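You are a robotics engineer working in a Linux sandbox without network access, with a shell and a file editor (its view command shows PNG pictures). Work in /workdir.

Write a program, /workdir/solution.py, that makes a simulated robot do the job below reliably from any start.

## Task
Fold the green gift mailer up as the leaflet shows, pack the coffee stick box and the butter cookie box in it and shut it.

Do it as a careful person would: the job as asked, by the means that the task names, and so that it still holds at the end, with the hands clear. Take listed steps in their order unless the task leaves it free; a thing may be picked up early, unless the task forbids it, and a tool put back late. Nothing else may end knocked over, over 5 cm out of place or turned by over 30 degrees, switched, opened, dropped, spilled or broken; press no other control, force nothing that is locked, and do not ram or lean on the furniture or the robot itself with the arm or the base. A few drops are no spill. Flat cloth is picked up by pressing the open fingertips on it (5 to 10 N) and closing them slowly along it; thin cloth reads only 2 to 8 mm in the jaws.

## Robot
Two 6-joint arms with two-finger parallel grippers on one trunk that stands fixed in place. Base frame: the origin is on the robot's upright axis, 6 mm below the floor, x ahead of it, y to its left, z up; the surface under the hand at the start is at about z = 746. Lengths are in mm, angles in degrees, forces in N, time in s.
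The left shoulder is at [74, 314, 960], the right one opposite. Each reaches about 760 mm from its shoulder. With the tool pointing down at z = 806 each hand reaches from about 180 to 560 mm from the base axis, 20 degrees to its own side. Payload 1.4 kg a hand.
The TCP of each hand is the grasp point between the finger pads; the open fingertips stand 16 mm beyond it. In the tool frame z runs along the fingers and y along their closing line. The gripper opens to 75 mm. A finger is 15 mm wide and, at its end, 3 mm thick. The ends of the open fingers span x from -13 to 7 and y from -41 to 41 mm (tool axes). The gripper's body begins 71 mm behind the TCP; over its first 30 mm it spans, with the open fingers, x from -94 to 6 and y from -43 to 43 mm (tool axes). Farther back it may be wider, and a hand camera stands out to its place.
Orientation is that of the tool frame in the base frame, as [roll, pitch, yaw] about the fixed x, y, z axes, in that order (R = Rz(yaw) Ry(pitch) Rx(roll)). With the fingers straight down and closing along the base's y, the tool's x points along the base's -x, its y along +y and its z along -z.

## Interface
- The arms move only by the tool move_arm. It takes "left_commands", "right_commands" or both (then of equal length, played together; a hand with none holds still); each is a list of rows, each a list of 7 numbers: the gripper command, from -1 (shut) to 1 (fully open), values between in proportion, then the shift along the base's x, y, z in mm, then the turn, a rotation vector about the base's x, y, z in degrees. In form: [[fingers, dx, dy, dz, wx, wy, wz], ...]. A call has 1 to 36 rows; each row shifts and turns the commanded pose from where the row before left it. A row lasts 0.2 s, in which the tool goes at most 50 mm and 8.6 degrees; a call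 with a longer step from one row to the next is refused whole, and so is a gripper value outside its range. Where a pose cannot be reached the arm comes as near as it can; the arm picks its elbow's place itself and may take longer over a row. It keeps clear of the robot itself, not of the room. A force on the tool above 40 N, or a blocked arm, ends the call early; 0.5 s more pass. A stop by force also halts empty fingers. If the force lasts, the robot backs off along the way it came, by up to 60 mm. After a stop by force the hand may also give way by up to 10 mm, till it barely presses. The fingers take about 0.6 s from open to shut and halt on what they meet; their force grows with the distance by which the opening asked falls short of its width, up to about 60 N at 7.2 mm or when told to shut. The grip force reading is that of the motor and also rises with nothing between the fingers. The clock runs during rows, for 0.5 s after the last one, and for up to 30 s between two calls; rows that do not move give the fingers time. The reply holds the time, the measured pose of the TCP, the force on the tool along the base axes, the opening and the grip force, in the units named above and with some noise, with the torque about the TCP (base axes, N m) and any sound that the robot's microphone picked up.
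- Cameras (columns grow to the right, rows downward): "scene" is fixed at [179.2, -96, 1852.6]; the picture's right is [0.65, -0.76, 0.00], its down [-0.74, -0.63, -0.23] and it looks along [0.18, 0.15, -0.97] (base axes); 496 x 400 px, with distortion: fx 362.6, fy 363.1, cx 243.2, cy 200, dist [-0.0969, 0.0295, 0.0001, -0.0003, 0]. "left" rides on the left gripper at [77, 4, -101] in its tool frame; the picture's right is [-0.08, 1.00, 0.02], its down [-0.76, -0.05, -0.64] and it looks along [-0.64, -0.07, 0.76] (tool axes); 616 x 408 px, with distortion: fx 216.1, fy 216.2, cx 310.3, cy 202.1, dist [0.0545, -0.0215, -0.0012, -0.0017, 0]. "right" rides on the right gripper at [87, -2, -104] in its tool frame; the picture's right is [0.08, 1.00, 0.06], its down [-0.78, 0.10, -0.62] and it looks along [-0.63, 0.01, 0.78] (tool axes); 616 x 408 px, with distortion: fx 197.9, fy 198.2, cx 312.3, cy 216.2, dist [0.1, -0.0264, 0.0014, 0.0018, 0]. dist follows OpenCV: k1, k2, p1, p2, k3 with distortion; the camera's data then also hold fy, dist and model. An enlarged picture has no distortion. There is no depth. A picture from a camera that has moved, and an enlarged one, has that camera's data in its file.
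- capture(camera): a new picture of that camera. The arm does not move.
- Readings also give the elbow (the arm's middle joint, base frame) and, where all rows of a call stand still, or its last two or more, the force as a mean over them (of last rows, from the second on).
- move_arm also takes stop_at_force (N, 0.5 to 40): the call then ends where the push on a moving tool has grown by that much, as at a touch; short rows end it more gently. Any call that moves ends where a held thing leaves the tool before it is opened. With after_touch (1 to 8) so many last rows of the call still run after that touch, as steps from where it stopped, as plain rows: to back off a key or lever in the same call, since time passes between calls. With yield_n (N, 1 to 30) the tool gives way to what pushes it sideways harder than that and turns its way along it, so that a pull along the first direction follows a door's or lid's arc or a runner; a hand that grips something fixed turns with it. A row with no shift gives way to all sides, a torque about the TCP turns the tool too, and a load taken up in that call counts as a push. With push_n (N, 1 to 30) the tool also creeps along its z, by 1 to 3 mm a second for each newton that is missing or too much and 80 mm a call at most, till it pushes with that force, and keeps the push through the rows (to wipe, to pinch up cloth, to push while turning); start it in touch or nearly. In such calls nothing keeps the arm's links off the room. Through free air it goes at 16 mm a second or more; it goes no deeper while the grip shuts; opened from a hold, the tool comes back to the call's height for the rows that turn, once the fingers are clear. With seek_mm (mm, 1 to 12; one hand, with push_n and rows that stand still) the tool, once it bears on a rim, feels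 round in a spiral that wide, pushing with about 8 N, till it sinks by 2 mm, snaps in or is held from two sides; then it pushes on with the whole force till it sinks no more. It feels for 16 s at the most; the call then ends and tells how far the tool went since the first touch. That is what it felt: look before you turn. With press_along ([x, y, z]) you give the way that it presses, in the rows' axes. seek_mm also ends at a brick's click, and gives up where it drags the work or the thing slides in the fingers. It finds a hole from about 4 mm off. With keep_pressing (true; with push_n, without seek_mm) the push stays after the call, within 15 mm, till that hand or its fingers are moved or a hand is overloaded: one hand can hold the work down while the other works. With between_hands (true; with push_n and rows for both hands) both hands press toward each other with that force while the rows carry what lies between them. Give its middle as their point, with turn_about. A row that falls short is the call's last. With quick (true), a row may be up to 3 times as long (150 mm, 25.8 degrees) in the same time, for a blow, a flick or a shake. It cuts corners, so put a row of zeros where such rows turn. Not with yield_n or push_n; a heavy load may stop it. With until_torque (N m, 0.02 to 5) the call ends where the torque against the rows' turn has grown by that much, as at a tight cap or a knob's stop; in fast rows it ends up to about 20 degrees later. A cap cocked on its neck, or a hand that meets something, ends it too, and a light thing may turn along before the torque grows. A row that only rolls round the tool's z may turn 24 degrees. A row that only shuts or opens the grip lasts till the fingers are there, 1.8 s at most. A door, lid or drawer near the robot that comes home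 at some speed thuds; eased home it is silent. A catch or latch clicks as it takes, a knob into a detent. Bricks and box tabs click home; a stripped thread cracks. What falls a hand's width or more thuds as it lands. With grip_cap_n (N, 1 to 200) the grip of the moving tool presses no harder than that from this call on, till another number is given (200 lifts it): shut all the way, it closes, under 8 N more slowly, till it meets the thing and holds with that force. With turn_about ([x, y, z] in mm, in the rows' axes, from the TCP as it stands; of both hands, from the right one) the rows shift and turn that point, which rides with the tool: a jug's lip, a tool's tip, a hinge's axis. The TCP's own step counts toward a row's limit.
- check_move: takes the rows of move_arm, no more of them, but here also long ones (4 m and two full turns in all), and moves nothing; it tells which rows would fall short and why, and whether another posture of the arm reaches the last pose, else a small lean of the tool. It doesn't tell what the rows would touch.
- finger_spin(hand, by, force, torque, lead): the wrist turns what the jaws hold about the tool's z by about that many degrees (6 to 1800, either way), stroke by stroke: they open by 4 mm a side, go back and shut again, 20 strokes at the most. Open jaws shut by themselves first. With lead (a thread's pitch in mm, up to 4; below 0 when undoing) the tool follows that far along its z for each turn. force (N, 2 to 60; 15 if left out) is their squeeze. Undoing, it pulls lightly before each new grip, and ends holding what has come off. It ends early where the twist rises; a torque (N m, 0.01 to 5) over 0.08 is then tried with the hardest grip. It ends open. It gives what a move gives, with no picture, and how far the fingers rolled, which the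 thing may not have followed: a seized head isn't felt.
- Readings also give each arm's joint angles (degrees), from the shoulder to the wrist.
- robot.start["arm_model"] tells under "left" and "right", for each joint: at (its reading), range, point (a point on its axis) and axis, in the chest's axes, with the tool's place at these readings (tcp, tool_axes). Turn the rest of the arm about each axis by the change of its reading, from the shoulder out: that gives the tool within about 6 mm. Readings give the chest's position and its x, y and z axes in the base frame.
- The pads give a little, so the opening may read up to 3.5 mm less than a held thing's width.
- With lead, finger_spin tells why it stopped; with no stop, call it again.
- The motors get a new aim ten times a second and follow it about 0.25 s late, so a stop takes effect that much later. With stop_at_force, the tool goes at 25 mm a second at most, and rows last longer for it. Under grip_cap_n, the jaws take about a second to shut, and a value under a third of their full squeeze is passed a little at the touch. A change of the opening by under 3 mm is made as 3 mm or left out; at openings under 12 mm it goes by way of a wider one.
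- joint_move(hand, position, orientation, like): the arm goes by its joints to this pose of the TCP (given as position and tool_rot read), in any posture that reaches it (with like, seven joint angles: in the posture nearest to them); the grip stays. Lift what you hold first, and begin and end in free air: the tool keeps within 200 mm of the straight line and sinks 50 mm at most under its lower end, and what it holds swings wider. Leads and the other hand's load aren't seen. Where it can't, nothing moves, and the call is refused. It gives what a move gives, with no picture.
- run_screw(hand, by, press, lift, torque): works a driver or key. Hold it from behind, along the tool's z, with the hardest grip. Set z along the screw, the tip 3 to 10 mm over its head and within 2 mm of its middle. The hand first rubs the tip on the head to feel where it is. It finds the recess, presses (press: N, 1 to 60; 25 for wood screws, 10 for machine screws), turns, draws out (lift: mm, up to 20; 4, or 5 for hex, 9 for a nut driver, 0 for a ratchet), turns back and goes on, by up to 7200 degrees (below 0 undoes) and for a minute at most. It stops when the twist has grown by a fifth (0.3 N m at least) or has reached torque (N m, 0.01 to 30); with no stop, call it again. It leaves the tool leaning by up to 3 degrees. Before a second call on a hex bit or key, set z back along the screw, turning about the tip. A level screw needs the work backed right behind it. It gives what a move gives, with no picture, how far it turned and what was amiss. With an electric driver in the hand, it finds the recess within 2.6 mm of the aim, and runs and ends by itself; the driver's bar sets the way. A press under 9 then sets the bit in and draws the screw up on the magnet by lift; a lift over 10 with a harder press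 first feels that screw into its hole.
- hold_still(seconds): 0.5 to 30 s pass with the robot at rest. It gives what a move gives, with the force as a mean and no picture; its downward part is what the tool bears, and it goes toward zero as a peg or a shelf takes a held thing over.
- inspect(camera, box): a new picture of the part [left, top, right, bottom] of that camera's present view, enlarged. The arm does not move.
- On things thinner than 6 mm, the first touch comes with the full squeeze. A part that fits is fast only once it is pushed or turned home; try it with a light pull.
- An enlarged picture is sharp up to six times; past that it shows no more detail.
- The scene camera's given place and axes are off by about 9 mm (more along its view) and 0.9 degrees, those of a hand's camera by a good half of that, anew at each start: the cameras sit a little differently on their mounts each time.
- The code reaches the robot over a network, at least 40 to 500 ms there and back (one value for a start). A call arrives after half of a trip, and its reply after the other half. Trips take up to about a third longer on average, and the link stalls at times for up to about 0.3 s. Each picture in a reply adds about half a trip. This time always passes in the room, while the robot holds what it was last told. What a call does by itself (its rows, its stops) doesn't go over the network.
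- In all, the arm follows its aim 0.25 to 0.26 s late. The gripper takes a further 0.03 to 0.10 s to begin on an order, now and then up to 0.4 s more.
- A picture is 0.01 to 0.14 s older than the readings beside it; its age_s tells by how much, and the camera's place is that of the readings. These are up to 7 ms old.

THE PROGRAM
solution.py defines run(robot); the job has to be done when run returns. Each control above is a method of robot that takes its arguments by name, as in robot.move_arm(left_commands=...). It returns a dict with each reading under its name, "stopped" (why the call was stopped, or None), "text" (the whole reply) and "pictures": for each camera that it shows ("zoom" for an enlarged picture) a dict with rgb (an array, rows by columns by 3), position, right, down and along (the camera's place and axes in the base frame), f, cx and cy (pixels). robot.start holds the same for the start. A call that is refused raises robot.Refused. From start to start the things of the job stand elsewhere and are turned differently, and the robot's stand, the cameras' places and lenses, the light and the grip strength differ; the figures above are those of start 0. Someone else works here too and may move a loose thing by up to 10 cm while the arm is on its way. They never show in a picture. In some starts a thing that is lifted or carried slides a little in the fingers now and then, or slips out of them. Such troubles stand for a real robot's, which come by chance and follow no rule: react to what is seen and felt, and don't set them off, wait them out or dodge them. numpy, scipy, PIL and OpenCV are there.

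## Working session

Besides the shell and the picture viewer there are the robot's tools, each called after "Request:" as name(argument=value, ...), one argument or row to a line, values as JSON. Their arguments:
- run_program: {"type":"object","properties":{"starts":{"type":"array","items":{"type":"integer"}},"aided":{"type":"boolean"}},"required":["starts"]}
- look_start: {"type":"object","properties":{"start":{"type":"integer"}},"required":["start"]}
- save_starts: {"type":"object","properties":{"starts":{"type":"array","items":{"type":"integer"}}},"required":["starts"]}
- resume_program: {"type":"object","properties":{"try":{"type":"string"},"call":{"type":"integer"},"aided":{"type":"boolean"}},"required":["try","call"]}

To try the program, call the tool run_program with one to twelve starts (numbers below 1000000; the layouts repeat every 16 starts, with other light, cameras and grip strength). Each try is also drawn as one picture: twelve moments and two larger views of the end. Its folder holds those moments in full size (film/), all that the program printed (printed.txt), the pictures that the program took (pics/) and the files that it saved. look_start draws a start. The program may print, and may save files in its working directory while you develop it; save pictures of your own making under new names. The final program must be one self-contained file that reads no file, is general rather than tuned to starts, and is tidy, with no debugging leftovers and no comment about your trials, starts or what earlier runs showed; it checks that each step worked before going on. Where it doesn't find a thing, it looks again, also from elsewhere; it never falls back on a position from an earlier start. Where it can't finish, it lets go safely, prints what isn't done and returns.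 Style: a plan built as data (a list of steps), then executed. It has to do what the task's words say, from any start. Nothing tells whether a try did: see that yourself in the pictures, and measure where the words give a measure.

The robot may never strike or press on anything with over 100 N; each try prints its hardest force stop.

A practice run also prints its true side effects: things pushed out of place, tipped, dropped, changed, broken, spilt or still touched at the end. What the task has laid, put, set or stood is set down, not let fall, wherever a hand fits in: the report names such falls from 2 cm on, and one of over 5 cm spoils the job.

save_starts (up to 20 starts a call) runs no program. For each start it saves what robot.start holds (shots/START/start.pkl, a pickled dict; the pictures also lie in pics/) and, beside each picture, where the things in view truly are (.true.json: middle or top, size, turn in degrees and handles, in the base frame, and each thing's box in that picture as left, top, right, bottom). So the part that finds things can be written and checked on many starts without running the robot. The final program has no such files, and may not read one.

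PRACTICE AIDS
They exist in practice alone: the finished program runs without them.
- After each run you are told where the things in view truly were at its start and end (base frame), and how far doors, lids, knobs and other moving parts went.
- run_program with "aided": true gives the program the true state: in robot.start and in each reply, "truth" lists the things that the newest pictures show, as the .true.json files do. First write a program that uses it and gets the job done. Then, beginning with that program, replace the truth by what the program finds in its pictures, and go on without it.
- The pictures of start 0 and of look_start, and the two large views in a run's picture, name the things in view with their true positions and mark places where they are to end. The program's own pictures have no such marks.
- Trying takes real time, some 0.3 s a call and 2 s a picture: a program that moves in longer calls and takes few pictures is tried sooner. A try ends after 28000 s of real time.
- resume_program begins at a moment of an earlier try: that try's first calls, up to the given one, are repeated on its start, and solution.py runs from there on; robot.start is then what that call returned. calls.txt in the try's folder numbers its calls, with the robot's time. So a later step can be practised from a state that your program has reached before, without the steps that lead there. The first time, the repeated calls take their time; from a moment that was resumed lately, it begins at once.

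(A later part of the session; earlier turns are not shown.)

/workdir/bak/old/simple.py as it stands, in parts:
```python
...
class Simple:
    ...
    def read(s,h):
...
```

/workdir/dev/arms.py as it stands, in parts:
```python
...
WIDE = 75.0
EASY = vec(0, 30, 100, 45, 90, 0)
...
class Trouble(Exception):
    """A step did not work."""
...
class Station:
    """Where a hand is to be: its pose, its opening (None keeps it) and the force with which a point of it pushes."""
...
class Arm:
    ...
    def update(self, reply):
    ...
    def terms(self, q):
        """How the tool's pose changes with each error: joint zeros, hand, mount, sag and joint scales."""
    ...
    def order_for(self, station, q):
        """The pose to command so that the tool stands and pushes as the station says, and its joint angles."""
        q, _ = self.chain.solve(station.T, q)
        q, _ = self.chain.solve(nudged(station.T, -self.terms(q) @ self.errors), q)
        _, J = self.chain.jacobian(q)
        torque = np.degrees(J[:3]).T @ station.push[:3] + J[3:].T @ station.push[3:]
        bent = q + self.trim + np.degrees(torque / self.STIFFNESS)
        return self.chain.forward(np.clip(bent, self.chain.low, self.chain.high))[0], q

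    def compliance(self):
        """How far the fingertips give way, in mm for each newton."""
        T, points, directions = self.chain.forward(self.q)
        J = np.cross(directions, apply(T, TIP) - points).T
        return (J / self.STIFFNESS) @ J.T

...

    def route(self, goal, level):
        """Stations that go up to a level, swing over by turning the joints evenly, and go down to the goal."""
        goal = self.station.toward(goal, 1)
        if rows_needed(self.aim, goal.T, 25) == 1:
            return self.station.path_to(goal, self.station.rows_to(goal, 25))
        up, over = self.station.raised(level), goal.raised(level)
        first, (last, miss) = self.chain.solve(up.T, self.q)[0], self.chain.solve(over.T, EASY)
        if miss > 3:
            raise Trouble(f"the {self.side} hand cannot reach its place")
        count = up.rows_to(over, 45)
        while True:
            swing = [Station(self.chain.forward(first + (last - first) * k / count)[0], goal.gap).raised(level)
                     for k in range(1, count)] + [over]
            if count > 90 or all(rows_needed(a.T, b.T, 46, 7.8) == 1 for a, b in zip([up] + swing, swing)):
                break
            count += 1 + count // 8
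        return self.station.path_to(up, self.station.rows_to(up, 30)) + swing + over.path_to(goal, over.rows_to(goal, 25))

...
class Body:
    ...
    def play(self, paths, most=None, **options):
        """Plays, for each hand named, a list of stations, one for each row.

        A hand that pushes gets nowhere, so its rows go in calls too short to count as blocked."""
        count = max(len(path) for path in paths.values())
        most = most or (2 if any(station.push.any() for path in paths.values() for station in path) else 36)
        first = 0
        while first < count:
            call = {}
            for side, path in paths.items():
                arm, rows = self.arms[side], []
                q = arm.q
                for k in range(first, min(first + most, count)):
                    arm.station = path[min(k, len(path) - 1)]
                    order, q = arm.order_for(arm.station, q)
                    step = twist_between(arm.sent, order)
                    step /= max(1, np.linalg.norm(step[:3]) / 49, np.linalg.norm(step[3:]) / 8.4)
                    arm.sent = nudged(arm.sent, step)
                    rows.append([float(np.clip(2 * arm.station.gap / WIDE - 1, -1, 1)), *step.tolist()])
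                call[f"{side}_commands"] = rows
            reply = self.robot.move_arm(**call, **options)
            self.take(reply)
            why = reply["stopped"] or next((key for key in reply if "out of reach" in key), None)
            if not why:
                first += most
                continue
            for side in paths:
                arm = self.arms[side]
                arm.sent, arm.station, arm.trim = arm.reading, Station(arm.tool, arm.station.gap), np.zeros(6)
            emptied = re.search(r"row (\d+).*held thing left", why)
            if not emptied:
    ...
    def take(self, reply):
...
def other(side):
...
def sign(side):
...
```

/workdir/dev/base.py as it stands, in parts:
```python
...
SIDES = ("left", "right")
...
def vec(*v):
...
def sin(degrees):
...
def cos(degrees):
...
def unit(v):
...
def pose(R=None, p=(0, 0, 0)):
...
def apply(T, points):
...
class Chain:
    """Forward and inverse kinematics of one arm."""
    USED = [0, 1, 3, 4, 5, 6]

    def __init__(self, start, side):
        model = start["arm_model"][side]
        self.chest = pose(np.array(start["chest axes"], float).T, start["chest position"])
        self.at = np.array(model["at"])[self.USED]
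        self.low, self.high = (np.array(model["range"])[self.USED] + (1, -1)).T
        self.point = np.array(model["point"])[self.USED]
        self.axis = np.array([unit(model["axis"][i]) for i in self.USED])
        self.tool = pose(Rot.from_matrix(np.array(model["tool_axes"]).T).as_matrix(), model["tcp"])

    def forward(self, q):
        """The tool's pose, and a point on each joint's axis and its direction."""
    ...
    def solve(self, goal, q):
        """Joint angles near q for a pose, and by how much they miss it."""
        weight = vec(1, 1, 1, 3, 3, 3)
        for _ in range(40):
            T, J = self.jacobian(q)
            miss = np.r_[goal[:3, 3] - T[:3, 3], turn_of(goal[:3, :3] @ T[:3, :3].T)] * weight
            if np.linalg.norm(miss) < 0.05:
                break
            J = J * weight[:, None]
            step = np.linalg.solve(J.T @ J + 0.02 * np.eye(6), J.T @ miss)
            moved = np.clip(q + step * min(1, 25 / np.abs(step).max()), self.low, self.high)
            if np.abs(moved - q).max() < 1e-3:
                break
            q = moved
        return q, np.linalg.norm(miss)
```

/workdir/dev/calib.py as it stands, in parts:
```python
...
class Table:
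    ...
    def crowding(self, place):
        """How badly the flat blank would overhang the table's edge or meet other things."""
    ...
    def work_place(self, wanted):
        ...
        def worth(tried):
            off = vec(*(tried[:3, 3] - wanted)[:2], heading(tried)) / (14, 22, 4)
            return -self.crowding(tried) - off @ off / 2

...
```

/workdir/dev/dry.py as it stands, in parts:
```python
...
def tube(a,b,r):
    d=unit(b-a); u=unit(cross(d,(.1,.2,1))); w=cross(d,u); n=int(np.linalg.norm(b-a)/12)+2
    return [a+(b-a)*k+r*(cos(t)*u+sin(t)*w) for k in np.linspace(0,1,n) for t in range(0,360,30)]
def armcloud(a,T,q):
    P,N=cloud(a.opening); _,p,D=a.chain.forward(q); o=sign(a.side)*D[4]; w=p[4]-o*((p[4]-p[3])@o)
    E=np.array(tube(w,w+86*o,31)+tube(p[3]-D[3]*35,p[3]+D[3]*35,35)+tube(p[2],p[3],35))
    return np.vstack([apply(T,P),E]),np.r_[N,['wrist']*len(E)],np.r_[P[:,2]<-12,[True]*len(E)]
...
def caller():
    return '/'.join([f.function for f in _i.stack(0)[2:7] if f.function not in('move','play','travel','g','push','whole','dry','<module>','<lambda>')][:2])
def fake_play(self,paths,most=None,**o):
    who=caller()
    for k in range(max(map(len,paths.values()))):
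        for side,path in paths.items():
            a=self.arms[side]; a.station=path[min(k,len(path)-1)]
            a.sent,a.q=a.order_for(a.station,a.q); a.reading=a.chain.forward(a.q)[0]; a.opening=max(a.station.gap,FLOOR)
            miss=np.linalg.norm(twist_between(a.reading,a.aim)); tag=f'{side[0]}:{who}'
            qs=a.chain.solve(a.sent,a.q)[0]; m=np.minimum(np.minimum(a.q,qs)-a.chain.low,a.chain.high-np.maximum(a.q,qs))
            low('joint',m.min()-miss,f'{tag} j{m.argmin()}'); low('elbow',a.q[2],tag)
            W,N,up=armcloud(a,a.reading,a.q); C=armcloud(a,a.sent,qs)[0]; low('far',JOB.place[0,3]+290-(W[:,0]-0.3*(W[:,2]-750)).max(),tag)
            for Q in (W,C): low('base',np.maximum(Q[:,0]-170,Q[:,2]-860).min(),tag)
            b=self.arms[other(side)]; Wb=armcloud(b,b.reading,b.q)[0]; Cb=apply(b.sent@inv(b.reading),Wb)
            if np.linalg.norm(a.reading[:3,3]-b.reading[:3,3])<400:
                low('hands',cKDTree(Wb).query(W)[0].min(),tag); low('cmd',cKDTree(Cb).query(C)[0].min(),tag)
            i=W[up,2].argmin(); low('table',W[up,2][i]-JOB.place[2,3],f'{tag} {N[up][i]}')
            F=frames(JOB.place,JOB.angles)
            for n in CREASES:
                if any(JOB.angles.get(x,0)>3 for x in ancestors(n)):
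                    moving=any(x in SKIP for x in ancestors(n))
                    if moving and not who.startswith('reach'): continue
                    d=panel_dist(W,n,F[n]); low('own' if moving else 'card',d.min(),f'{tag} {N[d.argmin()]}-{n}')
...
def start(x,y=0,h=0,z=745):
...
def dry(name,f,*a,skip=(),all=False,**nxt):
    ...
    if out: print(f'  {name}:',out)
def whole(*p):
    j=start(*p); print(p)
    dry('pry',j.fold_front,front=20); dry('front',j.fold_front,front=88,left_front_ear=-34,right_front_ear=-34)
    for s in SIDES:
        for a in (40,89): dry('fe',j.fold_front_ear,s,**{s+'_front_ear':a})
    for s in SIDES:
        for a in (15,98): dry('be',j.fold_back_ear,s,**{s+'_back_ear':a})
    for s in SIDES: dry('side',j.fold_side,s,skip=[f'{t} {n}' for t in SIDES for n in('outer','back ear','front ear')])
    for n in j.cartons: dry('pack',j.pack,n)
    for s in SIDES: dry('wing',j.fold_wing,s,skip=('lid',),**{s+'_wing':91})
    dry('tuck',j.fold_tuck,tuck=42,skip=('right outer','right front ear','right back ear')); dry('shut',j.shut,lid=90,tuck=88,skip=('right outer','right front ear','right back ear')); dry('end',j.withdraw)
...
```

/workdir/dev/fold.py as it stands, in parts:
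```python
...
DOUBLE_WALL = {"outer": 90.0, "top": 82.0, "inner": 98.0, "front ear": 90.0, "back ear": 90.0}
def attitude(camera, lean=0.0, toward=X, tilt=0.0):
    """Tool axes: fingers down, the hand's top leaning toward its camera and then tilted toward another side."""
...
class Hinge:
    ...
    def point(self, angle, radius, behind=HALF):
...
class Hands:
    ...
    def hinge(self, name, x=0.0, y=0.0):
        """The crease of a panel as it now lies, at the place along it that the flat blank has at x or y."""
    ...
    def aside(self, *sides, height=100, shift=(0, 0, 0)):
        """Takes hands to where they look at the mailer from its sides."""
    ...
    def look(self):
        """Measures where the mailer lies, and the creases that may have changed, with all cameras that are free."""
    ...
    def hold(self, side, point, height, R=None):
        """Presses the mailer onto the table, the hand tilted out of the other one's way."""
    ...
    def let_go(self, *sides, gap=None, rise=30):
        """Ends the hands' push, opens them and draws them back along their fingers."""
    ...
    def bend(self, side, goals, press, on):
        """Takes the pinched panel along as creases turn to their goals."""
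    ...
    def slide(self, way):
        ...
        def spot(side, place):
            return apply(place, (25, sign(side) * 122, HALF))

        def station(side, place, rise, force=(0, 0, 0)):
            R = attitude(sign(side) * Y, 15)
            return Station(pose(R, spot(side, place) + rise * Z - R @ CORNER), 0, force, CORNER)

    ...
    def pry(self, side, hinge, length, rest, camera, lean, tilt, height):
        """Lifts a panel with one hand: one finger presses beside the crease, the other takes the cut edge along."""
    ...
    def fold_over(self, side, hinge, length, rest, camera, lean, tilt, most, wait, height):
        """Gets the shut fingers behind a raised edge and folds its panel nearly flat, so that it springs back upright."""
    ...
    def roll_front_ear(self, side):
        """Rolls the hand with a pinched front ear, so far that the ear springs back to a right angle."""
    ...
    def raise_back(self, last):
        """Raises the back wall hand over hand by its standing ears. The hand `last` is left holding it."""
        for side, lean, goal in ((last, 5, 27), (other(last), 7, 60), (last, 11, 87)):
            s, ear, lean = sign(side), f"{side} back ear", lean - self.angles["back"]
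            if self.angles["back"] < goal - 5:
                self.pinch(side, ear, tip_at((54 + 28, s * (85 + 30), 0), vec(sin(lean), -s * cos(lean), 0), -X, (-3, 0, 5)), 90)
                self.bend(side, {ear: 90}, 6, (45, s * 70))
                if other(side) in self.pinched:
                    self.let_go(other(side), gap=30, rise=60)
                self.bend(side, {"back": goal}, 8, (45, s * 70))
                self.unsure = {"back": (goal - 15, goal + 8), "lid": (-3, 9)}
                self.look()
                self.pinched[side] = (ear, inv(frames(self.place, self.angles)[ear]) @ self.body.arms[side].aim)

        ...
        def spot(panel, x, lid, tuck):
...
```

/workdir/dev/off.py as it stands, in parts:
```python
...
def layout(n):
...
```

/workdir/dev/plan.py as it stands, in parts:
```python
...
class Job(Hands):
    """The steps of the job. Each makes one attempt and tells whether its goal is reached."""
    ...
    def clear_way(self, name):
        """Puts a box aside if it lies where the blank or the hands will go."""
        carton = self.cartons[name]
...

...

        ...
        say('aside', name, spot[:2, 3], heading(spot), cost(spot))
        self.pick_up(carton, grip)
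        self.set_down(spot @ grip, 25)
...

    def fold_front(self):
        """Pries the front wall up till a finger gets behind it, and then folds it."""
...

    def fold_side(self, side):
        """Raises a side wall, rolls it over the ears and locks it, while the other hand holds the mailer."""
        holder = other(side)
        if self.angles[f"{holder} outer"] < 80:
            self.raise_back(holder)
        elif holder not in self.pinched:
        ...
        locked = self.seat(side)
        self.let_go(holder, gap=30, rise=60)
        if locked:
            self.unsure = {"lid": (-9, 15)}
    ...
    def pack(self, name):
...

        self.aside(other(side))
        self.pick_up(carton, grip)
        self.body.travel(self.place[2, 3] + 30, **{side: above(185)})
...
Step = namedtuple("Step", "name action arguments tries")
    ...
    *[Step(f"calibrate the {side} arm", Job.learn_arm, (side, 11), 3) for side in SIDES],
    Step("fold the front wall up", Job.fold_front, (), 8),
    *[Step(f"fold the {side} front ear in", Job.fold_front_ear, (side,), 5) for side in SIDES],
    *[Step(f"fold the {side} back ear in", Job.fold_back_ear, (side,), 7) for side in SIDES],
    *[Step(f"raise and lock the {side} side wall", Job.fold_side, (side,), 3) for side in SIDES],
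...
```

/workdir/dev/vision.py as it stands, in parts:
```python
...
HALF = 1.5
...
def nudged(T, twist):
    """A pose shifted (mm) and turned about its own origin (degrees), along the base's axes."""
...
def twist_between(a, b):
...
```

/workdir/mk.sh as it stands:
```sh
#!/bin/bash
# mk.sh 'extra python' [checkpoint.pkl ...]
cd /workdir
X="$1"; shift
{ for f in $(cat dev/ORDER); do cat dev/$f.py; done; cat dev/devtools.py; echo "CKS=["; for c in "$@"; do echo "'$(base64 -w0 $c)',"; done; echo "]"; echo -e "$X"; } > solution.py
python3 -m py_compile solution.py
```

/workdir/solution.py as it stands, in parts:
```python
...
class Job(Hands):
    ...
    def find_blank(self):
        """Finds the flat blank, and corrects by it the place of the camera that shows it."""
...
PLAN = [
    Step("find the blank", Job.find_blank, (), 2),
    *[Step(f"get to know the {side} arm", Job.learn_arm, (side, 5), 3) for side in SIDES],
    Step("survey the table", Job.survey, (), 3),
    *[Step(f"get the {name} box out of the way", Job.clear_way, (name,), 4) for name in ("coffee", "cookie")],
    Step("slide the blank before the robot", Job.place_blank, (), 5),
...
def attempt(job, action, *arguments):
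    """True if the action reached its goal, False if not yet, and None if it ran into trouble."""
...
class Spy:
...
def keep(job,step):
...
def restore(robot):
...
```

```bash
cd /workdir && python3 - <<'E'
p='dev/dry.py'; s=open(p).read()
a=s.index('def whole(')
s=s[:a]+'''def whole(p,only):
    j=start(*p); print(p)
    def go(name,*a,after={},**k):
        if not only or name in only: dry(name,*a,**k)
        else:
            j.angles.update({n.replace('_',' '):v for n,v in k.items() if n!='skip'})
        j.angles.update(after)
    for s in SIDES: go('bp',j.pry_back_ear,s,**{s+'_back_ear':15})
    go('front',j.pry_front,front=20); go('front',j.fold_front,front=88,left_front_ear=-34,right_front_ear=-34)
    for s in SIDES:
        for a in (40,89): go('fe',j.fold_front_ear,s,skip=('front',),**{s+'_front_ear':a})
    for s in SIDES: go('be',j.fold_back_ear,s,**{s+'_back_ear':98})
    for s in SIDES: go('side',j.fold_side,s,skip=[f'{s} outer','left back ear','right back ear'],after={'back':90,'front':90,**{f'{s} {n}':a for n,a in DOUBLE_WALL.items()}})
    for n in j.cartons: go('pack',j.pack,n)
    for s in SIDES: go('wing',j.fold_wing,s,skip=('lid',),**{s+'_wing':91})
    R=('right outer','right front ear','right back ear')
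    go('shut',j.fold_tuck,tuck=42,skip=R); go('shut',j.shut,lid=90,tuck=88,skip=R); go('shut',j.withdraw,skip=R)
if __name__=='__main__':
    for a in sys.argv[1:]:
        if a[0].isdigit(): whole(eval(a),[b for b in sys.argv[1:] if not b[0].isdigit()])
'''
s=s.replace("return '/'.join([f.function for f in _i.stack(0)[2:7] if f.function not in(","F=[sys._getframe(2)]\n    while F[-1].f_back and len(F)<7: F.append(F[-1].f_back)\n    return '/'.join([f.f_code.co_name for f in F if f.f_code.co_name not in('go',")
s=s.replace("    return [a+(b-a)*k+r*(cos(t)*u+sin(t)*w) for k in np.linspace(0,1,n) for t in range(0,360,30)]","    t=np.radians(np.arange(0,360,30))[:,None]\n    return (a+(b-a)*np.linspace(0,1,n)[:,None,None]+r*(np.cos(t)*u+np.sin(t)*w)).reshape(-1,3)")
s=s.replace("E=np.array(tube(w,w+86*o,31)+tube(p[3]-D[3]*35,p[3]+D[3]*35,35)+tube(p[2],p[3],35))","E=np.vstack([tube(w,w+86*o,31),tube(p[3]-D[3]*35,p[3]+D[3]*35,35),tube(p[2],p[3],35)])")
s=s.replace("cKDTree(Wb).query(W)","cKDTree(Wb).query(W,distance_upper_bound=30)").replace("cKDTree(Cb).query(C)","cKDTree(Cb).query(C,distance_upper_bound=30)")
open(p,'w').write(s)
p='dev/plan.py'; s=open(p).read()
a=s.index('    def fold_front(self):'); b=s.index('    def fold_side(')
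s=s[:a]+'''    def pry_back_ear(self, side):
        ear = f"{side} back ear"
        if self.angles[ear] < 12:
            self.unsure = {ear: (0, 54)}
            self.pry(side, self.hinge(ear, x=76), 49.3, self.angles[ear], -X, 35, 42, 60)
            self.look()
        return self.angles[ear] >= 12

    def pry_front(self):
        if self.angles["front"] < 17:
            self.unsure = {"front": (0, 54)}
            self.pry("right", self.hinge("front", y=-28), 62.6, self.angles["front"], -Y, 25, 35, 45)
            self.look()
        return self.angles["front"] >= 17

    def fold_front(self):
        if self.angles["front"] < 70:
            self.unsure = {"front": (0, 120), "left front ear": (-60, 12), "right front ear": (-60, 12)}
            self.hold("left", (28, -20), 40)
            self.fold_over("right", self.hinge("front", y=-28), 62.6, self.angles["front"], -Y, 35, 10, 7, 1, 60)
            self.look()
        return self.angles["front"] >= 70

    def fold_front_ear(self, side):
        ear = f"{side} front ear"
        if self.angles[ear] < 75:
            self.unsure = {"front": (self.angles["front"] - 15, self.angles["front"] + 15), ear: (self.angles[ear] - 12, 120)}
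            self.roll_front_ear(side)
            self.look()
        return self.angles[ear] >= 75

    def fold_back_ear(self, side):
        s, ear = sign(side), f"{side} back ear"
        if self.angles[ear] < 75:
            self.unsure = {ear: (0, 126)}
            self.hold(other(side), (40, -25 * s), 80, attitude(-s * Y, 30))
            self.fold_over(side, self.hinge(ear, x=76), 49.3, self.angles[ear], -X, 12, 20, 3.5, 3, 80)
            self.look()
        return self.angles[ear] >= 75

'''+s[b:]
s=s.replace('''    Step("fold the front wall up", Job.fold_front, (), 8),''','''    *[Step(f"lift the edge of the {side} back ear", Job.pry_back_ear, (side,), 6) for side in SIDES],
    Step("lift the edge of the front wall", Job.pry_front, (), 7),
    Step("fold the front wall up", Job.fold_front, (), 4),''').replace("Job.fold_back_ear, (side,), 7","Job.fold_back_ear, (side,), 4")
s=s.replace('''        self.aside(other(side))
        self.pick_up''','''        self.pick_up''')
s=s.replace('''        self.let_go(holder, gap=30, rise=60)
        if locked:''','''        self.let_go(*(self.pinched if second else [holder]), gap=30, rise=60)
        if locked:''').replace('''        holder = other(side)
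        if self.angles[f"{holder} outer"] < 80:''','''        holder = other(side)
        second = self.angles[f"{holder} outer"] > 80
        if not second:''')
open(p,'w').write(s)
E
cat > dr.sh <<'E'
#!/bin/bash
# dr.sh "stages" poseA poseB ...
cd /workdir; S=$1; shift; i=0
for p in "$@"; do OMP_NUM_THREADS=1 OPENBLAS_NUM_THREADS=1 python3 dev/dry.py $p $S > /tmp/dr$i.txt 2>&1 & i=$((i+1)); done; wait
for k in $(seq 0 $((i-1))); do cat /tmp/dr$k.txt; done
E
chmod +x dr.sh; time ./dr.sh "bp be pack wing shut" 412,0,0 440,20,0; python3 -c "
exec(open('/workdir/dev/off.py').read()); c=Chain(layout(0)[0],'left'); print(c.low,c.high); T,p,d=c.forward(vec(0,0,0,0,0,0)); print(p,T[:3,3])"
```

```text
(412, 0, 0)
  pack: card 0 (l:set_down/pack fing-front)
(440, 20, 0)
  pack: card 0 (l:set_down/pack fing-front)
[-147.  -87.    3.  -87.    3. -117.] [172. 117. 174.  87. 177. 117.]
[[  60.   300.1  919.2]
 [  80.   300.1  960.1]
 [  80.   300.  1224.1]
 [  20.   300.1 1469.1]
 [ -19.5  300.1 1543.1]
 [  20.   264.7 1543. ]] [  64.   133.8 1543.1]
real	0m9.126s
user	0m17.861s
sys	0m0.101s
```

```bash
cd /workdir && python3 - <<'E'
p='dev/fold.py'; s=open(p).read()
s=s.replace("((last, 5, 27), (other(last), 7, 60), (last, 11, 87))","((last, 24, 27), (other(last), 19, 60), (last, 15, 87))")
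s=s.replace("self.bend(side, {ear: 90}, 6, (45, s * 70))","self.bend(side, {ear: 70}, 6, (45, s * 70))")
open(p,'w').write(s)
E
./dr.sh "side" 412,0,0 440,20,0; ./dr.sh "side bp front be" 355,60,0 392,0,0
```

```text
(412, 0, 0)
  side: card 0 (r:pinch/raise_back rail-right wing)
  side: card 0 (l:curl/fold_side rail-lid)
(440, 20, 0)
  side: card 0 (r:pinch/raise_back rail-right wing)
  side: card 0 (l:curl/fold_side rail-lid)
(355, 60, 0)
  front: base 1 (r:reach/fold_over)
  side: card 0 (r:pinch/raise_back rail-right wing)
  side: card 0 (l:curl/fold_side rail-lid)
(392, 0, 0)
  side: card 0 (r:pinch/raise_back rail-right wing)
  side: card 0 (l:curl/fold_side rail-lid)
```

```bash
cd /workdir && sed -i 's/((last, 24, 27), (other(last), 19, 60), (last, 15, 87))/((last, 24, 27), (other(last), 19, 60), (last, 21, 87))/' dev/fold.py && ./dr.sh "side" 355,60,0 440,20,0;  ./dr.sh "" 375,70,8 420,90,0; ./dr.sh "" 360,-30,0 450,30,0
```

```text
(355, 60, 0)
  side: table 9 (r:curl/fold_side cam); card 0 (l:follow/curl fing-left front ear)
  side: card 0 (l:curl/fold_side rail-lid)
(440, 20, 0)
  side: table 9 (r:curl/fold_side cam); card 0 (l:follow/curl fing-left front ear)
  side: card 0 (l:curl/fold_side rail-lid)
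(375, 70, 8)
  side: table 9 (r:curl/fold_side cam); card 0 (l:follow/curl fing-left front ear)
  side: card 0 (l:curl/fold_side rail-lid)
  pack: card 0 (l:set_down/pack fing-front)
(420, 90, 0)
  bp: joint -322 (r:aside/fake_look j1); elbow 3 (r:pry/pry_back_ear); table -174 (r:aside/fake_look fing)
  front: joint -292 (r:aside/fake_look j1); elbow 3 (r:reach/pry); table -190 (r:pry/pry_front fing); card 0 (r:reach/pry wrist-right back ear)
  front: joint -279 (r:reach/fold_over j1); elbow 3 (r:reach/fold_over); table -174 (r:reach/fold_over fing); card 0 (r:reach/fold_over wrist-right back ear); hands 1 (r:aside/fold_over); cmd 0 (r:follow/fold_over)
  side: table 9 (r:curl/fold_side cam); card 0 (l:follow/curl fing-left front ear)
  side: card 0 (l:curl/fold_side rail-lid)
  pack: card 0 (l:set_down/pack fing-front)
  wing: joint -7 (r:swing_wing/fold_wing j5)
(360, -30, 0)
  side: table 9 (r:curl/fold_side cam); card 0 (l:follow/curl fing-left front ear)
  side: hands 5 (r:follow/curl); card 0 (l:curl/fold_side rail-lid)
  pack: card 0 (l:set_down/pack fing-front)
  wing: joint 0 (l:swing_wing/fold_wing j5)
(450, 30, 0)
  side: table 9 (r:curl/fold_side cam); card 0 (l:follow/curl fing-left front ear)
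  side: card 0 (l:curl/fold_side rail-lid)
  pack: card 0 (l:set_down/pack fing-front)
```

```bash
cd /workdir && sed -i 's/(last, 21, 87))/(last, 19, 87))/' dev/fold.py && python3 - <<'E'
p='dev/base.py'; s=open(p).read()
s=s.replace("step = np.linalg.solve(J.T @ J + 0.02 * np.eye(6), J.T @ miss)","step = np.linalg.solve(J.T @ J + (0.02 + 0.05 * np.linalg.norm(miss)) * np.eye(6), J.T @ miss)")
s=s.replace('''        self.point = np.array(model["point"])''','''        self.low[2] = self.STRAIGHT_ELBOW
        self.point = np.array(model["point"])''').replace("    USED = [0, 1, 3, 4, 5, 6]\n","    USED = [0, 1, 3, 4, 5, 6]\n    STRAIGHT_ELBOW = 20\n")
open(p,'w').write(s)
p='dev/arms.py'; s=open(p).read()
s=s.replace('''        q, _ = self.chain.solve(nudged(station.T, -self.terms(q) @ self.errors), q)
        _, J''','''        q, miss = self.chain.solve(nudged(station.T, -self.terms(q) @ self.errors), q)
        if miss > 25:
            raise Trouble(f"the {self.side} hand cannot follow its way")
        _, J''')
a=s.index("            call = {}\n"); b=s.index("            why = reply")
s=s[:a]+'''            call, sent = {}, {}
            for side, path in paths.items():
                call[f"{side}_commands"], sent[side] = self.arms[side].rows(path[first:first + most])
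            reply = self.robot.move_arm(**call, **options)
            self.take(reply)
            for side, path in paths.items():
                self.arms[side].sent, self.arms[side].station = sent[side], path[first:first + most][-1]
'''+s[b:]
s=s.replace('''        most = most or (2''','''        paths = {side: path + path[-1:] * (count - len(path)) for side, path in paths.items()}
        most = most or (2''')
s=s.replace('''    def compliance(self):''','''    def rows(self, path):
        """The rows of a call that goes through these stations, and the pose last commanded by them."""
        rows, sent, q = [], self.sent, self.q
        for station in path:
            order, q = self.order_for(station, q)
            step = twist_between(sent, order)
            step /= max(1, np.linalg.norm(step[:3]) / 49, np.linalg.norm(step[3:]) / 8.4)
            sent = nudged(sent, step)
            rows.append([float(np.clip(2 * station.gap / WIDE - 1, -1, 1)), *step.tolist()])
        return rows, sent

    def compliance(self):''')
open(p,'w').write(s)
p='dev/calib.py'; s=open(p).read()
s=s.replace("return -self.crowding(tried) - off @ off / 2","return -self.crowding(tried) - off @ off / 2 - 14 * max(off[0] + abs(off[1]) - 5, 0)")
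open(p,'w').write(s)
E
./dr.sh "" 420,90,0 445,25,0; ./mk.sh 'STOP_AT="fold the front wall"'
```

```text
(420, 90, 0)
  bp: joint -16 (r:pry/pry_back_ear j2); elbow 20 (r:pry/pry_back_ear); table 8 (r:pry/pry_back_ear fing)
  side: card 0 (r:pinch/raise_back fing-right wing)
  side: card 0 (l:curl/fold_side rail-lid)
  pack: card 0 (l:set_down/pack fing-front)
  wing: joint -6 (r:swing_wing/fold_wing j5)
(445, 25, 0)
  side: card 0 (r:pinch/raise_back fing-right wing)
  side: card 0 (l:curl/fold_side rail-lid)
  pack: card 0 (l:set_down/pack fing-front)
```

```bash
cd /workdir && sed -i 's/(last, 19, 87))/(last, 20, 87))/' dev/fold.py && ./mk.sh 'STOP_AT="calibrate the left"' && cat > /tmp/f1.py <<'E'
# smoke test of the seeing steps with the start pictures
exec(open('/workdir/solution.py').read())
st=pickle.load(open('/workdir/shots/7/start.pkl','rb'))
class R:
    start=st
    class Refused(Exception): pass
    def move_arm(s,**k): return st
    def hold_still(s,**k): return st
    def capture(s,camera): return {'pictures':{camera:st['pictures'][camera]}}
    def inspect(s,camera,box): return {'pictures':{'zoom':st['pictures'][camera]}}
def say(*a):
    if a[0] not in('NOTE','  slide'): print(*a)
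j=Job(Spy(R()))
for f,a in ((Job.find_blank,()),(Job.survey,()),(Job.clear_way,('coffee',)),(Job.clear_way,('cookie',)),(Job.recover,()),(Job.place_blank,()),(Job.learn_arm,('left',2)),(Job.feel_height,('left',))):
    t=time.time(); print(f.__name__,attempt(j,f,*a),round(time.time()-t,1))
keep(j,PLAN[3]); import glob,os
CKS=[base64.b64encode(open(glob.glob('ck_*.pkl')[0],'rb').read())]; print(len(CKS[0])); j,k=restore(Spy(R())); print(k,j.find_blank())
E
mkdir -p /tmp/w && cd /tmp/w && rm -f ck_* && python3 /tmp/f1.py 2>&1 | cut -c1-200 | tail -50
```

```text
blank scene 0.8418230563002681 [478.3 192.2 744. ] 12.475670725388584
find_blank True 0.3
box coffee stick box [549. 510. 752.] 90.0 0.7094240837696335
box butter cookie box [ 537.  -142.5  752. ] 27.879999999999995 0.5828057314228591
goal [438.  20.] 0.0 drift [0. 0.] crowding 5.976249694824219
survey True 0.7
clear_way True 0.0
aside cookie [ 495. -350.] 90.0 106.88779163215975
BOX butter 0.5045871559633027 [  19.8 -334.9    8. ] err None None
Trouble: the right hand cannot reach its place
TROUBLE the right hand cannot reach its place
PEEK trouble moved None tilt None 
clear_way None 0.3
recover None 0.1
blank scene 0.8445040214477212 [478.2 192.1 744. ] 12.471390480821066
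  off [ -40.3 -172.2  -12.5]
Trouble: the right hand cannot reach its place
TROUBLE the right hand cannot reach its place
PEEK trouble moved None tilt None 
place_blank None 0.3
 cal left 0.7952380952380952 [ 0.1 -3.5 -2.  -1.8 -0.1  0.4]
 cal left 0.7952380952380952 [ 0.1  1.1  0.5 -0.   0.1 -0. ]
eyes [ 5.5  4.1 -2.3] [ 5.5  4.1 -2.3]
misfits [0.6 0.6]
blank scene 0.8445040214477212 [478.2 192.1 744. ] 12.472348522161386
learn_arm True 0.9
  touch left 2 [-153.2  423.8  192.7] [-0.4  0.  -0.5]
  touch left 4 [-153.2  423.8  192.7] [-0.4  0.  -0.5]
  touch left 8 [-153.2  423.8  192.7] [-0.4  0.  -0.5]
  touch left 12 [-153.2  423.8  192.7] [-0.4  0.  -0.5]
  touch left 4 [-153.2  423.8  192.7] [-0.4  0.  -0.5]
TOUCH left 0.7934272300469484 arm [-153.2  423.8  192.7] cam [-153.1  424.   192.7]
  touch left 2 [-153.2  393.8  192.7] [-0.4  0.  -0.5]
  touch left 4 [-153.2  393.8  192.7] [-0.4  0.  -0.5]
  touch left 8 [-153.2  393.8  192.7] [-0.4  0.  -0.5]
  touch left 12 [-153.2  393.8  192.7] [-0.4  0.  -0.5]
  touch left 4 [-153.2  393.8  192.7] [-0.4  0.  -0.5]
TOUCH left 0.7934272300469484 arm [-153.2  393.8  192.7] cam [-153.1  394.   192.7]
feel_height None 0.3
STEP 3 survey the table try 1 time 0.0 real 3
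2042964
RESUMED [0. 0. 0. 0. 0. 0. 0.]
blank scene 0.8445040214477212 [478.3 192.2 744. ] 12.473476840255746
3 True
```

```bash
cd /workdir && python3 - <<'E'
p='dev/arms.py'; s=open(p).read()
s=s.replace('''        up, over = self.station.raised(level), goal.raised(level)
        first, (last, miss) = self.chain.solve(up.T, self.q)[0], self.chain.solve(over.T, EASY)
        if miss > 3:
            raise Trouble(f"the {self.side} hand cannot reach its place")
''','''        (up, first), (over, last) = self.above(self.station, level, self.q), self.above(goal, level, EASY)
''')
s=s.replace('''    def route(self, goal, level):''','''    def inward(self, point):
        """The level way from a point to the shoulder."""
        return (apply(self.chain.chest, self.chain.point[0]) - point) * (1, 1, 0)

    def above(self, station, level, q):
        """A station raised to a level, and drawn toward the shoulder as far as the reach demands; and its joint angles."""
        for back in range(0, 151, 15):
            raised = Station(pose(p=back * unit(self.inward(station.T[:3, 3]))) @ station.T, station.gap).raised(level)
            angles, miss = self.chain.solve(raised.T, q)
            if miss < 3 and angles[2] > 35:
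                return raised, angles
        raised = station.raised(level)
        return raised, self.chain.solve(raised.T, q)[0]

    def route(self, goal, level):''')
open(p,'w').write(s)
p='dev/fold.py'; s=open(p).read()
s=s.replace("return apply(place, (25, sign(side) * 122, HALF))","return apply(place, (10, sign(side) * 185, HALF))")
s=s.replace('''            R = attitude(sign(side) * Y, 15)
''','''            inward = self.body.arms[side].inward(spot(side, place))
            R = attitude(sign(side) * Y, 5, unit(inward), np.interp(np.linalg.norm(inward), (380, 600), (0, 38)))
''')
open(p,'w').write(s)
E
./mk.sh 'STOP_AT="calibrate the left"'; cd /tmp/w && rm -f ck_* && python3 /tmp/f1.py 2>&1 | cut -c1-200 | grep -v touch | tail -30; cd /workdir; ./mk.sh 'STOP_AT="fold the front wall"'
```

```text
survey True 0.7
clear_way True 0.0
aside cookie [ 495. -350.] 90.0 106.88779163215975
BOX butter 0.5045871559633027 [  19.8 -334.9    8. ] err None None
BOX butter 0.5045871559633027 [  19.8 -334.9    8. ] err None None
  load 75.0
Trouble: the butter cookie box is not in the hand
TROUBLE the butter cookie box is not in the hand
PEEK trouble moved None tilt None 
clear_way None 0.3
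recover None 0.1
blank scene 0.8445040214477212 [478.2 192.1 744. ] 12.471390480821066
  off [ -40.3 -172.2  -12.5]
blank scene 0.8445040214477212 [478.2 192.1 744. ] 12.472348522161386
  off [ -40.2 -172.1  -12.5]
place_blank False 0.8
 cal left 0.7904761904761904 [-0.1 -4.  -2.1 -1.8 -0.1  0.4]
 cal left 0.7952380952380952 [ 0.3  1.5  0.6 -0.1  0.1 -0. ]
eyes [ 5.5  4.1 -2.3] [ 5.5  4.1 -2.3]
misfits [0.9 0.9]
blank scene 0.8445040214477212 [478.2 192.1 744. ] 12.4695343056587
learn_arm True 0.9
TOUCH left 0.7934272300469484 arm [-153.3  423.6  192.6] cam [-153.1  424.   192.7]
TOUCH left 0.7934272300469484 arm [-153.3  393.6  192.6] cam [-153.1  394.   192.7]
feel_height None 0.3
STEP 3 survey the table try 1 time 0.0 real 3
2042920
RESUMED [0. 0. 0. 0. 0. 0. 0.]
blank scene 0.8445040214477212 [478.2 192.1 744. ] 12.469148819883358
3 True
```

Request:
run_program(
  starts=[0,2,7,9],
  aided=true,
)

```text
start 0: the program ran to its end; ended at 102 s after 80 calls; force stops 0; side effects: none; picture: runs/048_start0/film.png
truly, at the start (base frame, mm): green gift mailer middle [480.0, 100.0, 747.0], turned -78.0 degrees; coffee stick box middle [521.0, 375.0, 755.0], turned 156.0 degrees; green gift mailer inside top [484.0, 101.0, 749.0], turned -78.0 degrees; butter cookie box middle [474.0, -286.0, 755.0], turned 88.0 degrees; yellow station plug middle [554.0, -466.0, 751.0], turned 86.0 degrees; red station plug middle [557.0, -431.0, 751.0], turned 86.0 degrees; purple station plug middle [552.0, -501.0, 751.0], turned 86.0 degrees; green gift mailer left inner wall middle [442.0, 285.0, 747.0], turned to 0.0 degrees (shut 90.0, open 0.0); blue station plug middle [617.0, 521.0, 751.0], turned -95.0 degrees; green station plug middle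 [611.0, 460.0, 751.0], turned -75.0 degrees; green gift mailer left wall top middle [449.0, 252.0, 747.0], turned to 0.0 degrees (shut 90.0, open 0.0); green gift mailer left outer wall middle [456.0, 218.0, 747.0], turned to -0.0 degrees (shut 90.0, open 0.0); green gift mailer left front ear middle [376.0, 190.0, 747.0], turned to -0.0 degrees (shut 90.0, open 0.0)
truly, at the end (base frame, mm): green gift mailer middle [480.0, 100.0, 747.0], turned -78.0 degrees; coffee stick box middle [521.0, 375.0, 755.0], turned 156.0 degrees; green gift mailer inside top [484.0, 101.0, 749.0], turned -78.0 degrees; butter cookie box middle [474.0, -286.0, 755.0], turned 88.0 degrees; green gift mailer left inner wall middle [442.0, 285.0, 747.0], turned to 0.0 degrees (shut 90.0, open 0.0); purple station plug middle [552.0, -501.0, 751.0], turned 86.0 degrees; yellow station plug middle [554.0, -466.0, 751.0], turned 86.0 degrees; red station plug middle [557.0, -431.0, 751.0], turned 86.0 degrees; green gift mailer left wall top middle [449.0, 252.0, 747.0], turned to 0.0 degrees (shut 90.0, open 0.0); green gift mailer left front ear middle [376.0, 190.0, 747.0], turned to -0.0 degrees (shut 90.0, open 0.0); green gift mailer left outer wall middle [456.0, 218.0, 747.0], turned to -0.0 degrees (shut 90.0, open 0.0); green station plug middle [611.0, 460.0, 751.0], turned -75.0 degrees; blue station plug middle [617.0, 521.0, 751.0], turned -95.0 degrees; green gift mailer left back ear middle [540.0, 224.0, 747.0], turned to 0.0 degrees (shut 90.0, open 0.0)
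truly, parts that move: green gift mailer left inner wall turns from 90 (shut) to 0 (open) degrees: 0 at the start, 0 to 0 on the way, 0 at the end; green gift mailer left wall top turns from 90 (shut) to 0 (open) degrees: 0 at the start, 0 to 0 on the way, 0 at the end; green gift mailer left outer wall turns from 90 (shut) to 0 (open) degrees: -0 at the start, -0 to -0 on the way, -0 at the end; green gift mailer left front ear turns from 90 (shut) to 0 (open) degrees: -0 at the start, -0 to -0 on the way, -0 at the end; green gift mailer left back ear turns from 90 (shut) to 0 (open) degrees: 0 at the start, 0 to 0 on the way, 0 at the end; green gift mailer front wall turns from 90 (shut) to 0 (open) degrees: 0 at the start, 0 to 0 on the way, 0 at the end; green gift mailer right front ear turns from 90 (shut) to 0 (open) degrees: -0 at the start, -0 to -0 on the way, -0 at the end; green gift mailer right outer wall turns from 90 (shut) to 0 (open) degrees: -0 at the start, -0 to -0 on the way, -0 at the end
Not done: survey the table; get the coffee box out of the way; get the cookie box out of the way; slide the blank before the robot; calibrate the left arm; calibrate the right arm; lift the edge of the left back ear; lift the edge of the right back ear; lift the edge of the front wall; fold the front wall up; fold the left front ear in; fold the right front ear in; fold the left back ear in; fold the right back ear in; raise and lock the left side wall; raise and lock the right side wall; pack the coffee box; pack the cookie box; fold the lid's left wing; fold the lid's right wing; fold the tuck flap; shut the lid; take the hands away

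start 2: the program ran to its end; ended at 150 s after 89 calls; force stops 0; side effects: none; picture: runs/048_start2/film.png
truly, at the start (base frame, mm): green gift mailer middle [324.0, 22.0, 738.0], turned -109.0 degrees; coffee stick box middle [399.0, 351.0, 746.0], turned 67.0 degrees; green gift mailer inside top [327.0, 21.0, 740.0], turned -109.0 degrees; butter cookie box middle [390.0, -252.0, 746.0], turned 15.0 degrees; green gift mailer left front ear middle [279.0, 152.0, 738.0], turned to -0.0 degrees (shut 90.0, open 0.0); green gift mailer left outer wall middle [363.0, 136.0, 738.0], turned to -0.0 degrees (shut 90.0, open 0.0); green gift mailer left wall top middle [374.0, 169.0, 738.0], turned to 0.0 degrees (shut 90.0, open 0.0); green gift mailer front wall middle [243.0, 50.0, 738.0], turned to 0.0 degrees (shut 90.0, open 0.0); green gift mailer left inner wall middle [385.0, 201.0, 738.0], turned to 0.0 degrees (shut 90.0, open 0.0); red station plug middle [418.0, -455.0, 742.0], turned 83.0 degrees; yellow station plug middle [414.0, -490.0, 742.0], turned 83.0 degrees; purple station plug middle [409.0, -524.0, 742.0], turned 83.0 degrees; green gift mailer left back ear middle [438.0, 98.0, 738.0], turned to 0.0 degrees (shut 90.0, open 0.0); green gift mailer back wall middle [405.0, -5.0, 738.0], turned to -0.0 degrees (shut 90.0, open 0.0); green gift mailer right front ear middle [209.0, -53.0, 738.0], turned to -0.0 degrees (shut 90.0, open 0.0); green gift mailer right outer wall middle [285.0, -91.0, 738.0], turned to -0.0 degrees (shut 90.0, open 0.0)
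truly, at the end (base frame, mm): green gift mailer middle [324.0, 22.0, 738.0], turned -109.0 degrees; coffee stick box middle [399.0, 351.0, 746.0], turned 67.0 degrees; green gift mailer inside top [327.0, 21.0, 740.0], turned -109.0 degrees; butter cookie box middle [390.0, -252.0, 746.0], turned 15.0 degrees; green gift mailer left inner wall middle [385.0, 201.0, 738.0], turned to 0.0 degrees (shut 90.0, open 0.0); green station plug middle [545.0, 418.0, 743.0], turned 92.0 degrees; green gift mailer left wall top middle [374.0, 169.0, 738.0], turned to 0.0 degrees (shut 90.0, open 0.0); green gift mailer left outer wall middle [363.0, 136.0, 738.0], turned to -0.0 degrees (shut 90.0, open 0.0); green gift mailer right inner wall middle [262.0, -157.0, 738.0], turned to 0.0 degrees (shut 90.0, open 0.0); green gift mailer right wall top middle [274.0, -124.0, 738.0], turned to 0.0 degrees (shut 90.0, open 0.0); green gift mailer left front ear middle [279.0, 152.0, 738.0], turned to -0.0 degrees (shut 90.0, open 0.0); green gift mailer right back ear middle [368.0, -108.0, 738.0], turned to 0.0 degrees (shut 90.0, open 0.0); green gift mailer right outer wall middle [285.0, -91.0, 738.0], turned to -0.0 degrees (shut 90.0, open 0.0); blue station plug middle [549.0, 543.0, 742.0], turned -128.0 degrees; green gift mailer right lid wing middle [452.0, -127.0, 738.0], turned to 0.0 degrees (shut 90.0, open 0.0); green gift mailer left back ear middle [438.0, 98.0, 738.0], turned to 0.0 degrees (shut 90.0, open 0.0)
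truly, parts that move: green gift mailer left front ear turns from 90 (shut) to 0 (open) degrees: -0 at the start, -0 to -0 on the way, -0 at the end; green gift mailer left outer wall turns from 90 (shut) to 0 (open) degrees: -0 at the start, -0 to -0 on the way, -0 at the end; green gift mailer left wall top turns from 90 (shut) to 0 (open) degrees: 0 at the start, 0 to 0 on the way, 0 at the end; green gift mailer front wall turns from 90 (shut) to 0 (open) degrees: 0 at the start, 0 to 0 on the way, 0 at the end; green gift mailer left inner wall turns from 90 (shut) to 0 (open) degrees: 0 at the start, 0 to 0 on the way, 0 at the end; green gift mailer left back ear turns from 90 (shut) to 0 (open) degrees: 0 at the start, 0 to 0 on the way, 0 at the end; green gift mailer back wall turns from 90 (shut) to 0 (open) degrees: -0 at the start, -0 to -0 on the way, -0 at the end; green gift mailer right front ear turns from 90 (shut) to 0 (open) degrees: -0 at the start, -0 to -0 on the way, -0 at the end
Trouble: the left hand cannot follow its way
Trouble: the left hand cannot follow its way
Trouble: the coffee stick box is not where it was

start 7: the program ran to its end; ended at 598 s after 359 calls; force stops 0; side effects: none; picture: runs/048_start7/film.png
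truly, at the start (base frame, mm): green gift mailer middle [476.0, 193.0, 747.0], turned -77.0 degrees; coffee stick box middle [549.0, 512.0, 755.0], turned 91.0 degrees; green gift mailer inside top [480.0, 194.0, 748.0], turned -77.0 degrees; butter cookie box middle [535.0, -144.0, 755.0], turned -154.0 degrees; green gift mailer left inner wall middle [435.0, 377.0, 747.0], turned to 0.0 degrees (shut 90.0, open 0.0); green gift mailer left wall top middle [442.0, 344.0, 747.0], turned to 0.0 degrees (shut 90.0, open 0.0); blue station plug middle [552.0, 724.0, 750.0], turned -99.0 degrees; green station plug middle [579.0, 611.0, 750.0], turned 127.0 degrees; green gift mailer left front ear middle [370.0, 280.0, 747.0], turned to -0.0 degrees (shut 90.0, open 0.0); green gift mailer left outer wall middle [450.0, 310.0, 747.0], turned to -0.0 degrees (shut 90.0, open 0.0); yellow station plug middle [690.0, -316.0, 750.0], turned 98.0 degrees; purple station plug middle [695.0, -351.0, 750.0], turned 98.0 degrees; red station plug middle [685.0, -281.0, 750.0], turned 98.0 degrees
truly, at the end (base frame, mm): green gift mailer middle [449.0, 9.0, 747.0], turned -89.0 degrees; coffee stick box middle [549.0, 512.0, 755.0], turned 91.0 degrees; green gift mailer inside top [453.0, 9.0, 748.0], turned -89.0 degrees; butter cookie box middle [489.0, -357.0, 755.0], turned -119.0 degrees; green gift mailer right inner wall middle [453.0, -180.0, 747.0], turned to 0.1 degrees (shut 90.0, open 0.0); green gift mailer left inner wall middle [445.0, 198.0, 747.0], turned to 0.1 degrees (shut 90.0, open 0.0); green gift mailer right wall top middle [452.0, -146.0, 747.0], turned to -0.1 degrees (shut 90.0, open 0.0); green gift mailer left wall top middle [446.0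, 164.0, 747.0], turned to -0.1 degrees (shut 90.0, open 0.0); green gift mailer right outer wall middle [452.0, -111.0, 747.0], turned to 0.1 degrees (shut 90.0, open 0.0); green gift mailer left outer wall middle [447.0, 129.0, 747.0], turned to 0.1 degrees (shut 90.0, open 0.0); green gift mailer right front ear middle [369.0, -101.0, 757.0], turned to 0.0 degrees (shut 90.0, open 0.0); green gift mailer left front ear middle [365.0, 116.0, 757.0], turned to 0.0 degrees (shut 90.0, open 0.0); green gift mailer right back ear middle [535.0, -97.0, 752.0], turned to 12.8 degrees (shut 90.0, open 0.0); green gift mailer left back ear middle [531.0, 118.0, 755.0], turned to 19.7 degrees (shut 90.0, open 0.0); green gift mailer front wall middle [366.0, 8.0, 758.0], turned to 21.1 degrees (shut 90.0, open 0.0); green gift mailer right lid wing middle [621.0, -88.0, 747.0], turned to 0.1 degrees (shut 90.0, open 0.0)
truly, parts that move: green gift mailer left inner wall turns from 90 (shut) to 0 (open) degrees: 0 at the start, 0 to 0.1 on the way, 0.1 at the end; green gift mailer left wall top turns from 90 (shut) to 0 (open) degrees: 0 at the start, -0.1 to 0 on the way, -0.1 at the end; green gift mailer left front ear turns from 90 (shut) to 0 (open) degrees: -0 at the start, -0 to -0 on the way, 0 at the end; green gift mailer left outer wall turns from 90 (shut) to 0 (open) degrees: -0 at the start, -0 to 0.1 on the way, 0.1 at the end; green gift mailer left back ear turns from 90 (shut) to 0 (open) degrees: 0 at the start, 0 to 46 on the way, 19.7 at the end; green gift mailer front wall turns from 90 (shut) to 0 (open) degrees: 0 at the start, 0 to 50.4 on the way, 21.1 at the end; green gift mailer left lid wing turns from 90 (shut) to 0 (open) degrees: 0 at the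 start, 0 to 0.1 on the way, 0.1 at the end; green gift mailer back wall turns from 90 (shut) to 0 (open) degrees: -0 at the start, -0 to -0 on the way, -0 at the end

start 9: the program ran to its end; ended at 128 s after 79 calls; force stops 0; side effects: none; picture: runs/048_start9/film.png
truly, at the start (base frame, mm): green gift mailer middle [396.0, -95.0, 751.0], turned -136.0 degrees; coffee stick box middle [444.0, 147.0, 759.0], turned -47.0 degrees; green gift mailer inside top [399.0, -98.0, 753.0], turned -136.0 degrees; butter cookie box middle [293.0, -418.0, 759.0], turned 104.0 degrees; green gift mailer right back ear middle [377.0, -231.0, 751.0], turned to 0.0 degrees (shut 90.0, open 0.0); green gift mailer front wall middle [337.0, -33.0, 751.0], turned to 0.0 degrees (shut 90.0, open 0.0); green gift mailer right wall top middle [285.0, -202.0, 751.0], turned to 0.0 degrees (shut 90.0, open 0.0); green gift mailer right inner wall middle [260.0, -226.0, 751.0], turned to 0.0 degrees (shut 90.0, open 0.0); green gift mailer right outer wall middle [310.0, -178.0, 751.0], turned to -0.0 degrees (shut 90.0, open 0.0); green gift mailer right lid wing middle [442.0, -286.0, 751.0], turned to 0.0 degrees (shut 90.0, open 0.0); green gift mailer right front ear middle [260.0, -110.0, 751.0], turned to -0.0 degrees (shut 90.0, open 0.0); green gift mailer left front ear middle [416.0, 41.0, 751.0], turned to -0.0 degrees (shut 90.0, open 0.0); green gift mailer back wall middle [456.0, -156.0, 751.0], turned to -0.0 degrees (shut 90.0, open 0.0); green gift mailer lid middle [514.0, -217.0, 751.0], turned to -0.0 degrees (shut 90.0, open 0.0); green gift mailer left outer wall middle [483.0, -11.0, 751.0], turned to -0.0 degrees (shut 90.0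, open 0.0); green gift mailer tuck flap middle [570.0, -274.0, 751.0], turned to -0.0 degrees (shut 90.0, open 0.0)
truly, at the end (base frame, mm): green gift mailer middle [396.0, -95.0, 751.0], turned -136.0 degrees; coffee stick box middle [444.0, 147.0, 759.0], turned -47.0 degrees; green gift mailer inside top [399.0, -98.0, 753.0], turned -136.0 degrees; butter cookie box middle [293.0, -418.0, 759.0], turned 104.0 degrees; red station plug middle [379.0, -618.0, 755.0], turned 78.0 degrees; yellow station plug middle [371.0, -652.0, 755.0], turned 78.0 degrees; purple station plug middle [364.0, -687.0, 755.0], turned 78.0 degrees; green gift mailer right inner wall middle [260.0, -226.0, 751.0], turned to 0.0 degrees (shut 90.0, open 0.0); green gift mailer right lid wing middle [442.0, -286.0, 751.0], turned to 0.0 degrees (shut 90.0, open 0.0); green gift mailer right back ear middle [377.0, -231.0, 751.0], turned to 0.0 degrees (shut 90.0, open 0.0); green gift mailer right wall top middle [285.0, -202.0, 751.0], turned to 0.0 degrees (shut 90.0, open 0.0); green gift mailer right outer wall middle [310.0, -178.0, 751.0], turned to -0.0 degrees (shut 90.0, open 0.0); green station plug middle [568.0, 294.0, 756.0], turned 78.0 degrees; blue station plug middle [583.0, 311.0, 755.0], turned -110.0 degrees; green gift mailer lid middle [514.0, -217.0, 751.0], turned to -0.0 degrees (shut 90.0, open 0.0); green gift mailer right front ear middle [260.0, -110.0, 751.0], turned to -0.0 degrees (shut 90.0, open 0.0)
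truly, parts that move: green gift mailer right back ear turns from 90 (shut) to 0 (open) degrees: 0 at the start, 0 to 0 on the way, 0 at the end; green gift mailer front wall turns from 90 (shut) to 0 (open) degrees: 0 at the start, 0 to 0 on the way, 0 at the end; green gift mailer right wall top turns from 90 (shut) to 0 (open) degrees: 0 at the start, 0 to 0 on the way, 0 at the end; green gift mailer right inner wall turns from 90 (shut) to 0 (open) degrees: 0 at the start, 0 to 0 on the way, 0 at the end; green gift mailer right outer wall turns from 90 (shut) to 0 (open) degrees: -0 at the start, -0 to -0 on the way, -0 at the end; green gift mailer right lid wing turns from 90 (shut) to 0 (open) degrees: 0 at the start, 0 to 0 on the way, 0 at the end; green gift mailer right front ear turns from 90 (shut) to 0 (open) degrees: -0 at the start, -0 to -0 on the way, -0 at the end; green gift mailer left front ear turns from 90 (shut) to 0 (open) degrees: -0 at the start, -0 to -0 on the way, -0 at the end
Not done: survey the table; get the coffee box out of the way; get the cookie box out of the way; slide the blank before the robot; calibrate the left arm; calibrate the right arm; lift the edge of the left back ear; lift the edge of the right back ear; lift the edge of the front wall; fold the front wall up; fold the left front ear in; fold the right front ear in; fold the left back ear in; fold the right back ear in; raise and lock the left side wall; raise and lock the right side wall; pack the coffee box; pack the cookie box; fold the lid's left wing; fold the lid's right wing; fold the tuck flap; shut the lid; take the hands away
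```

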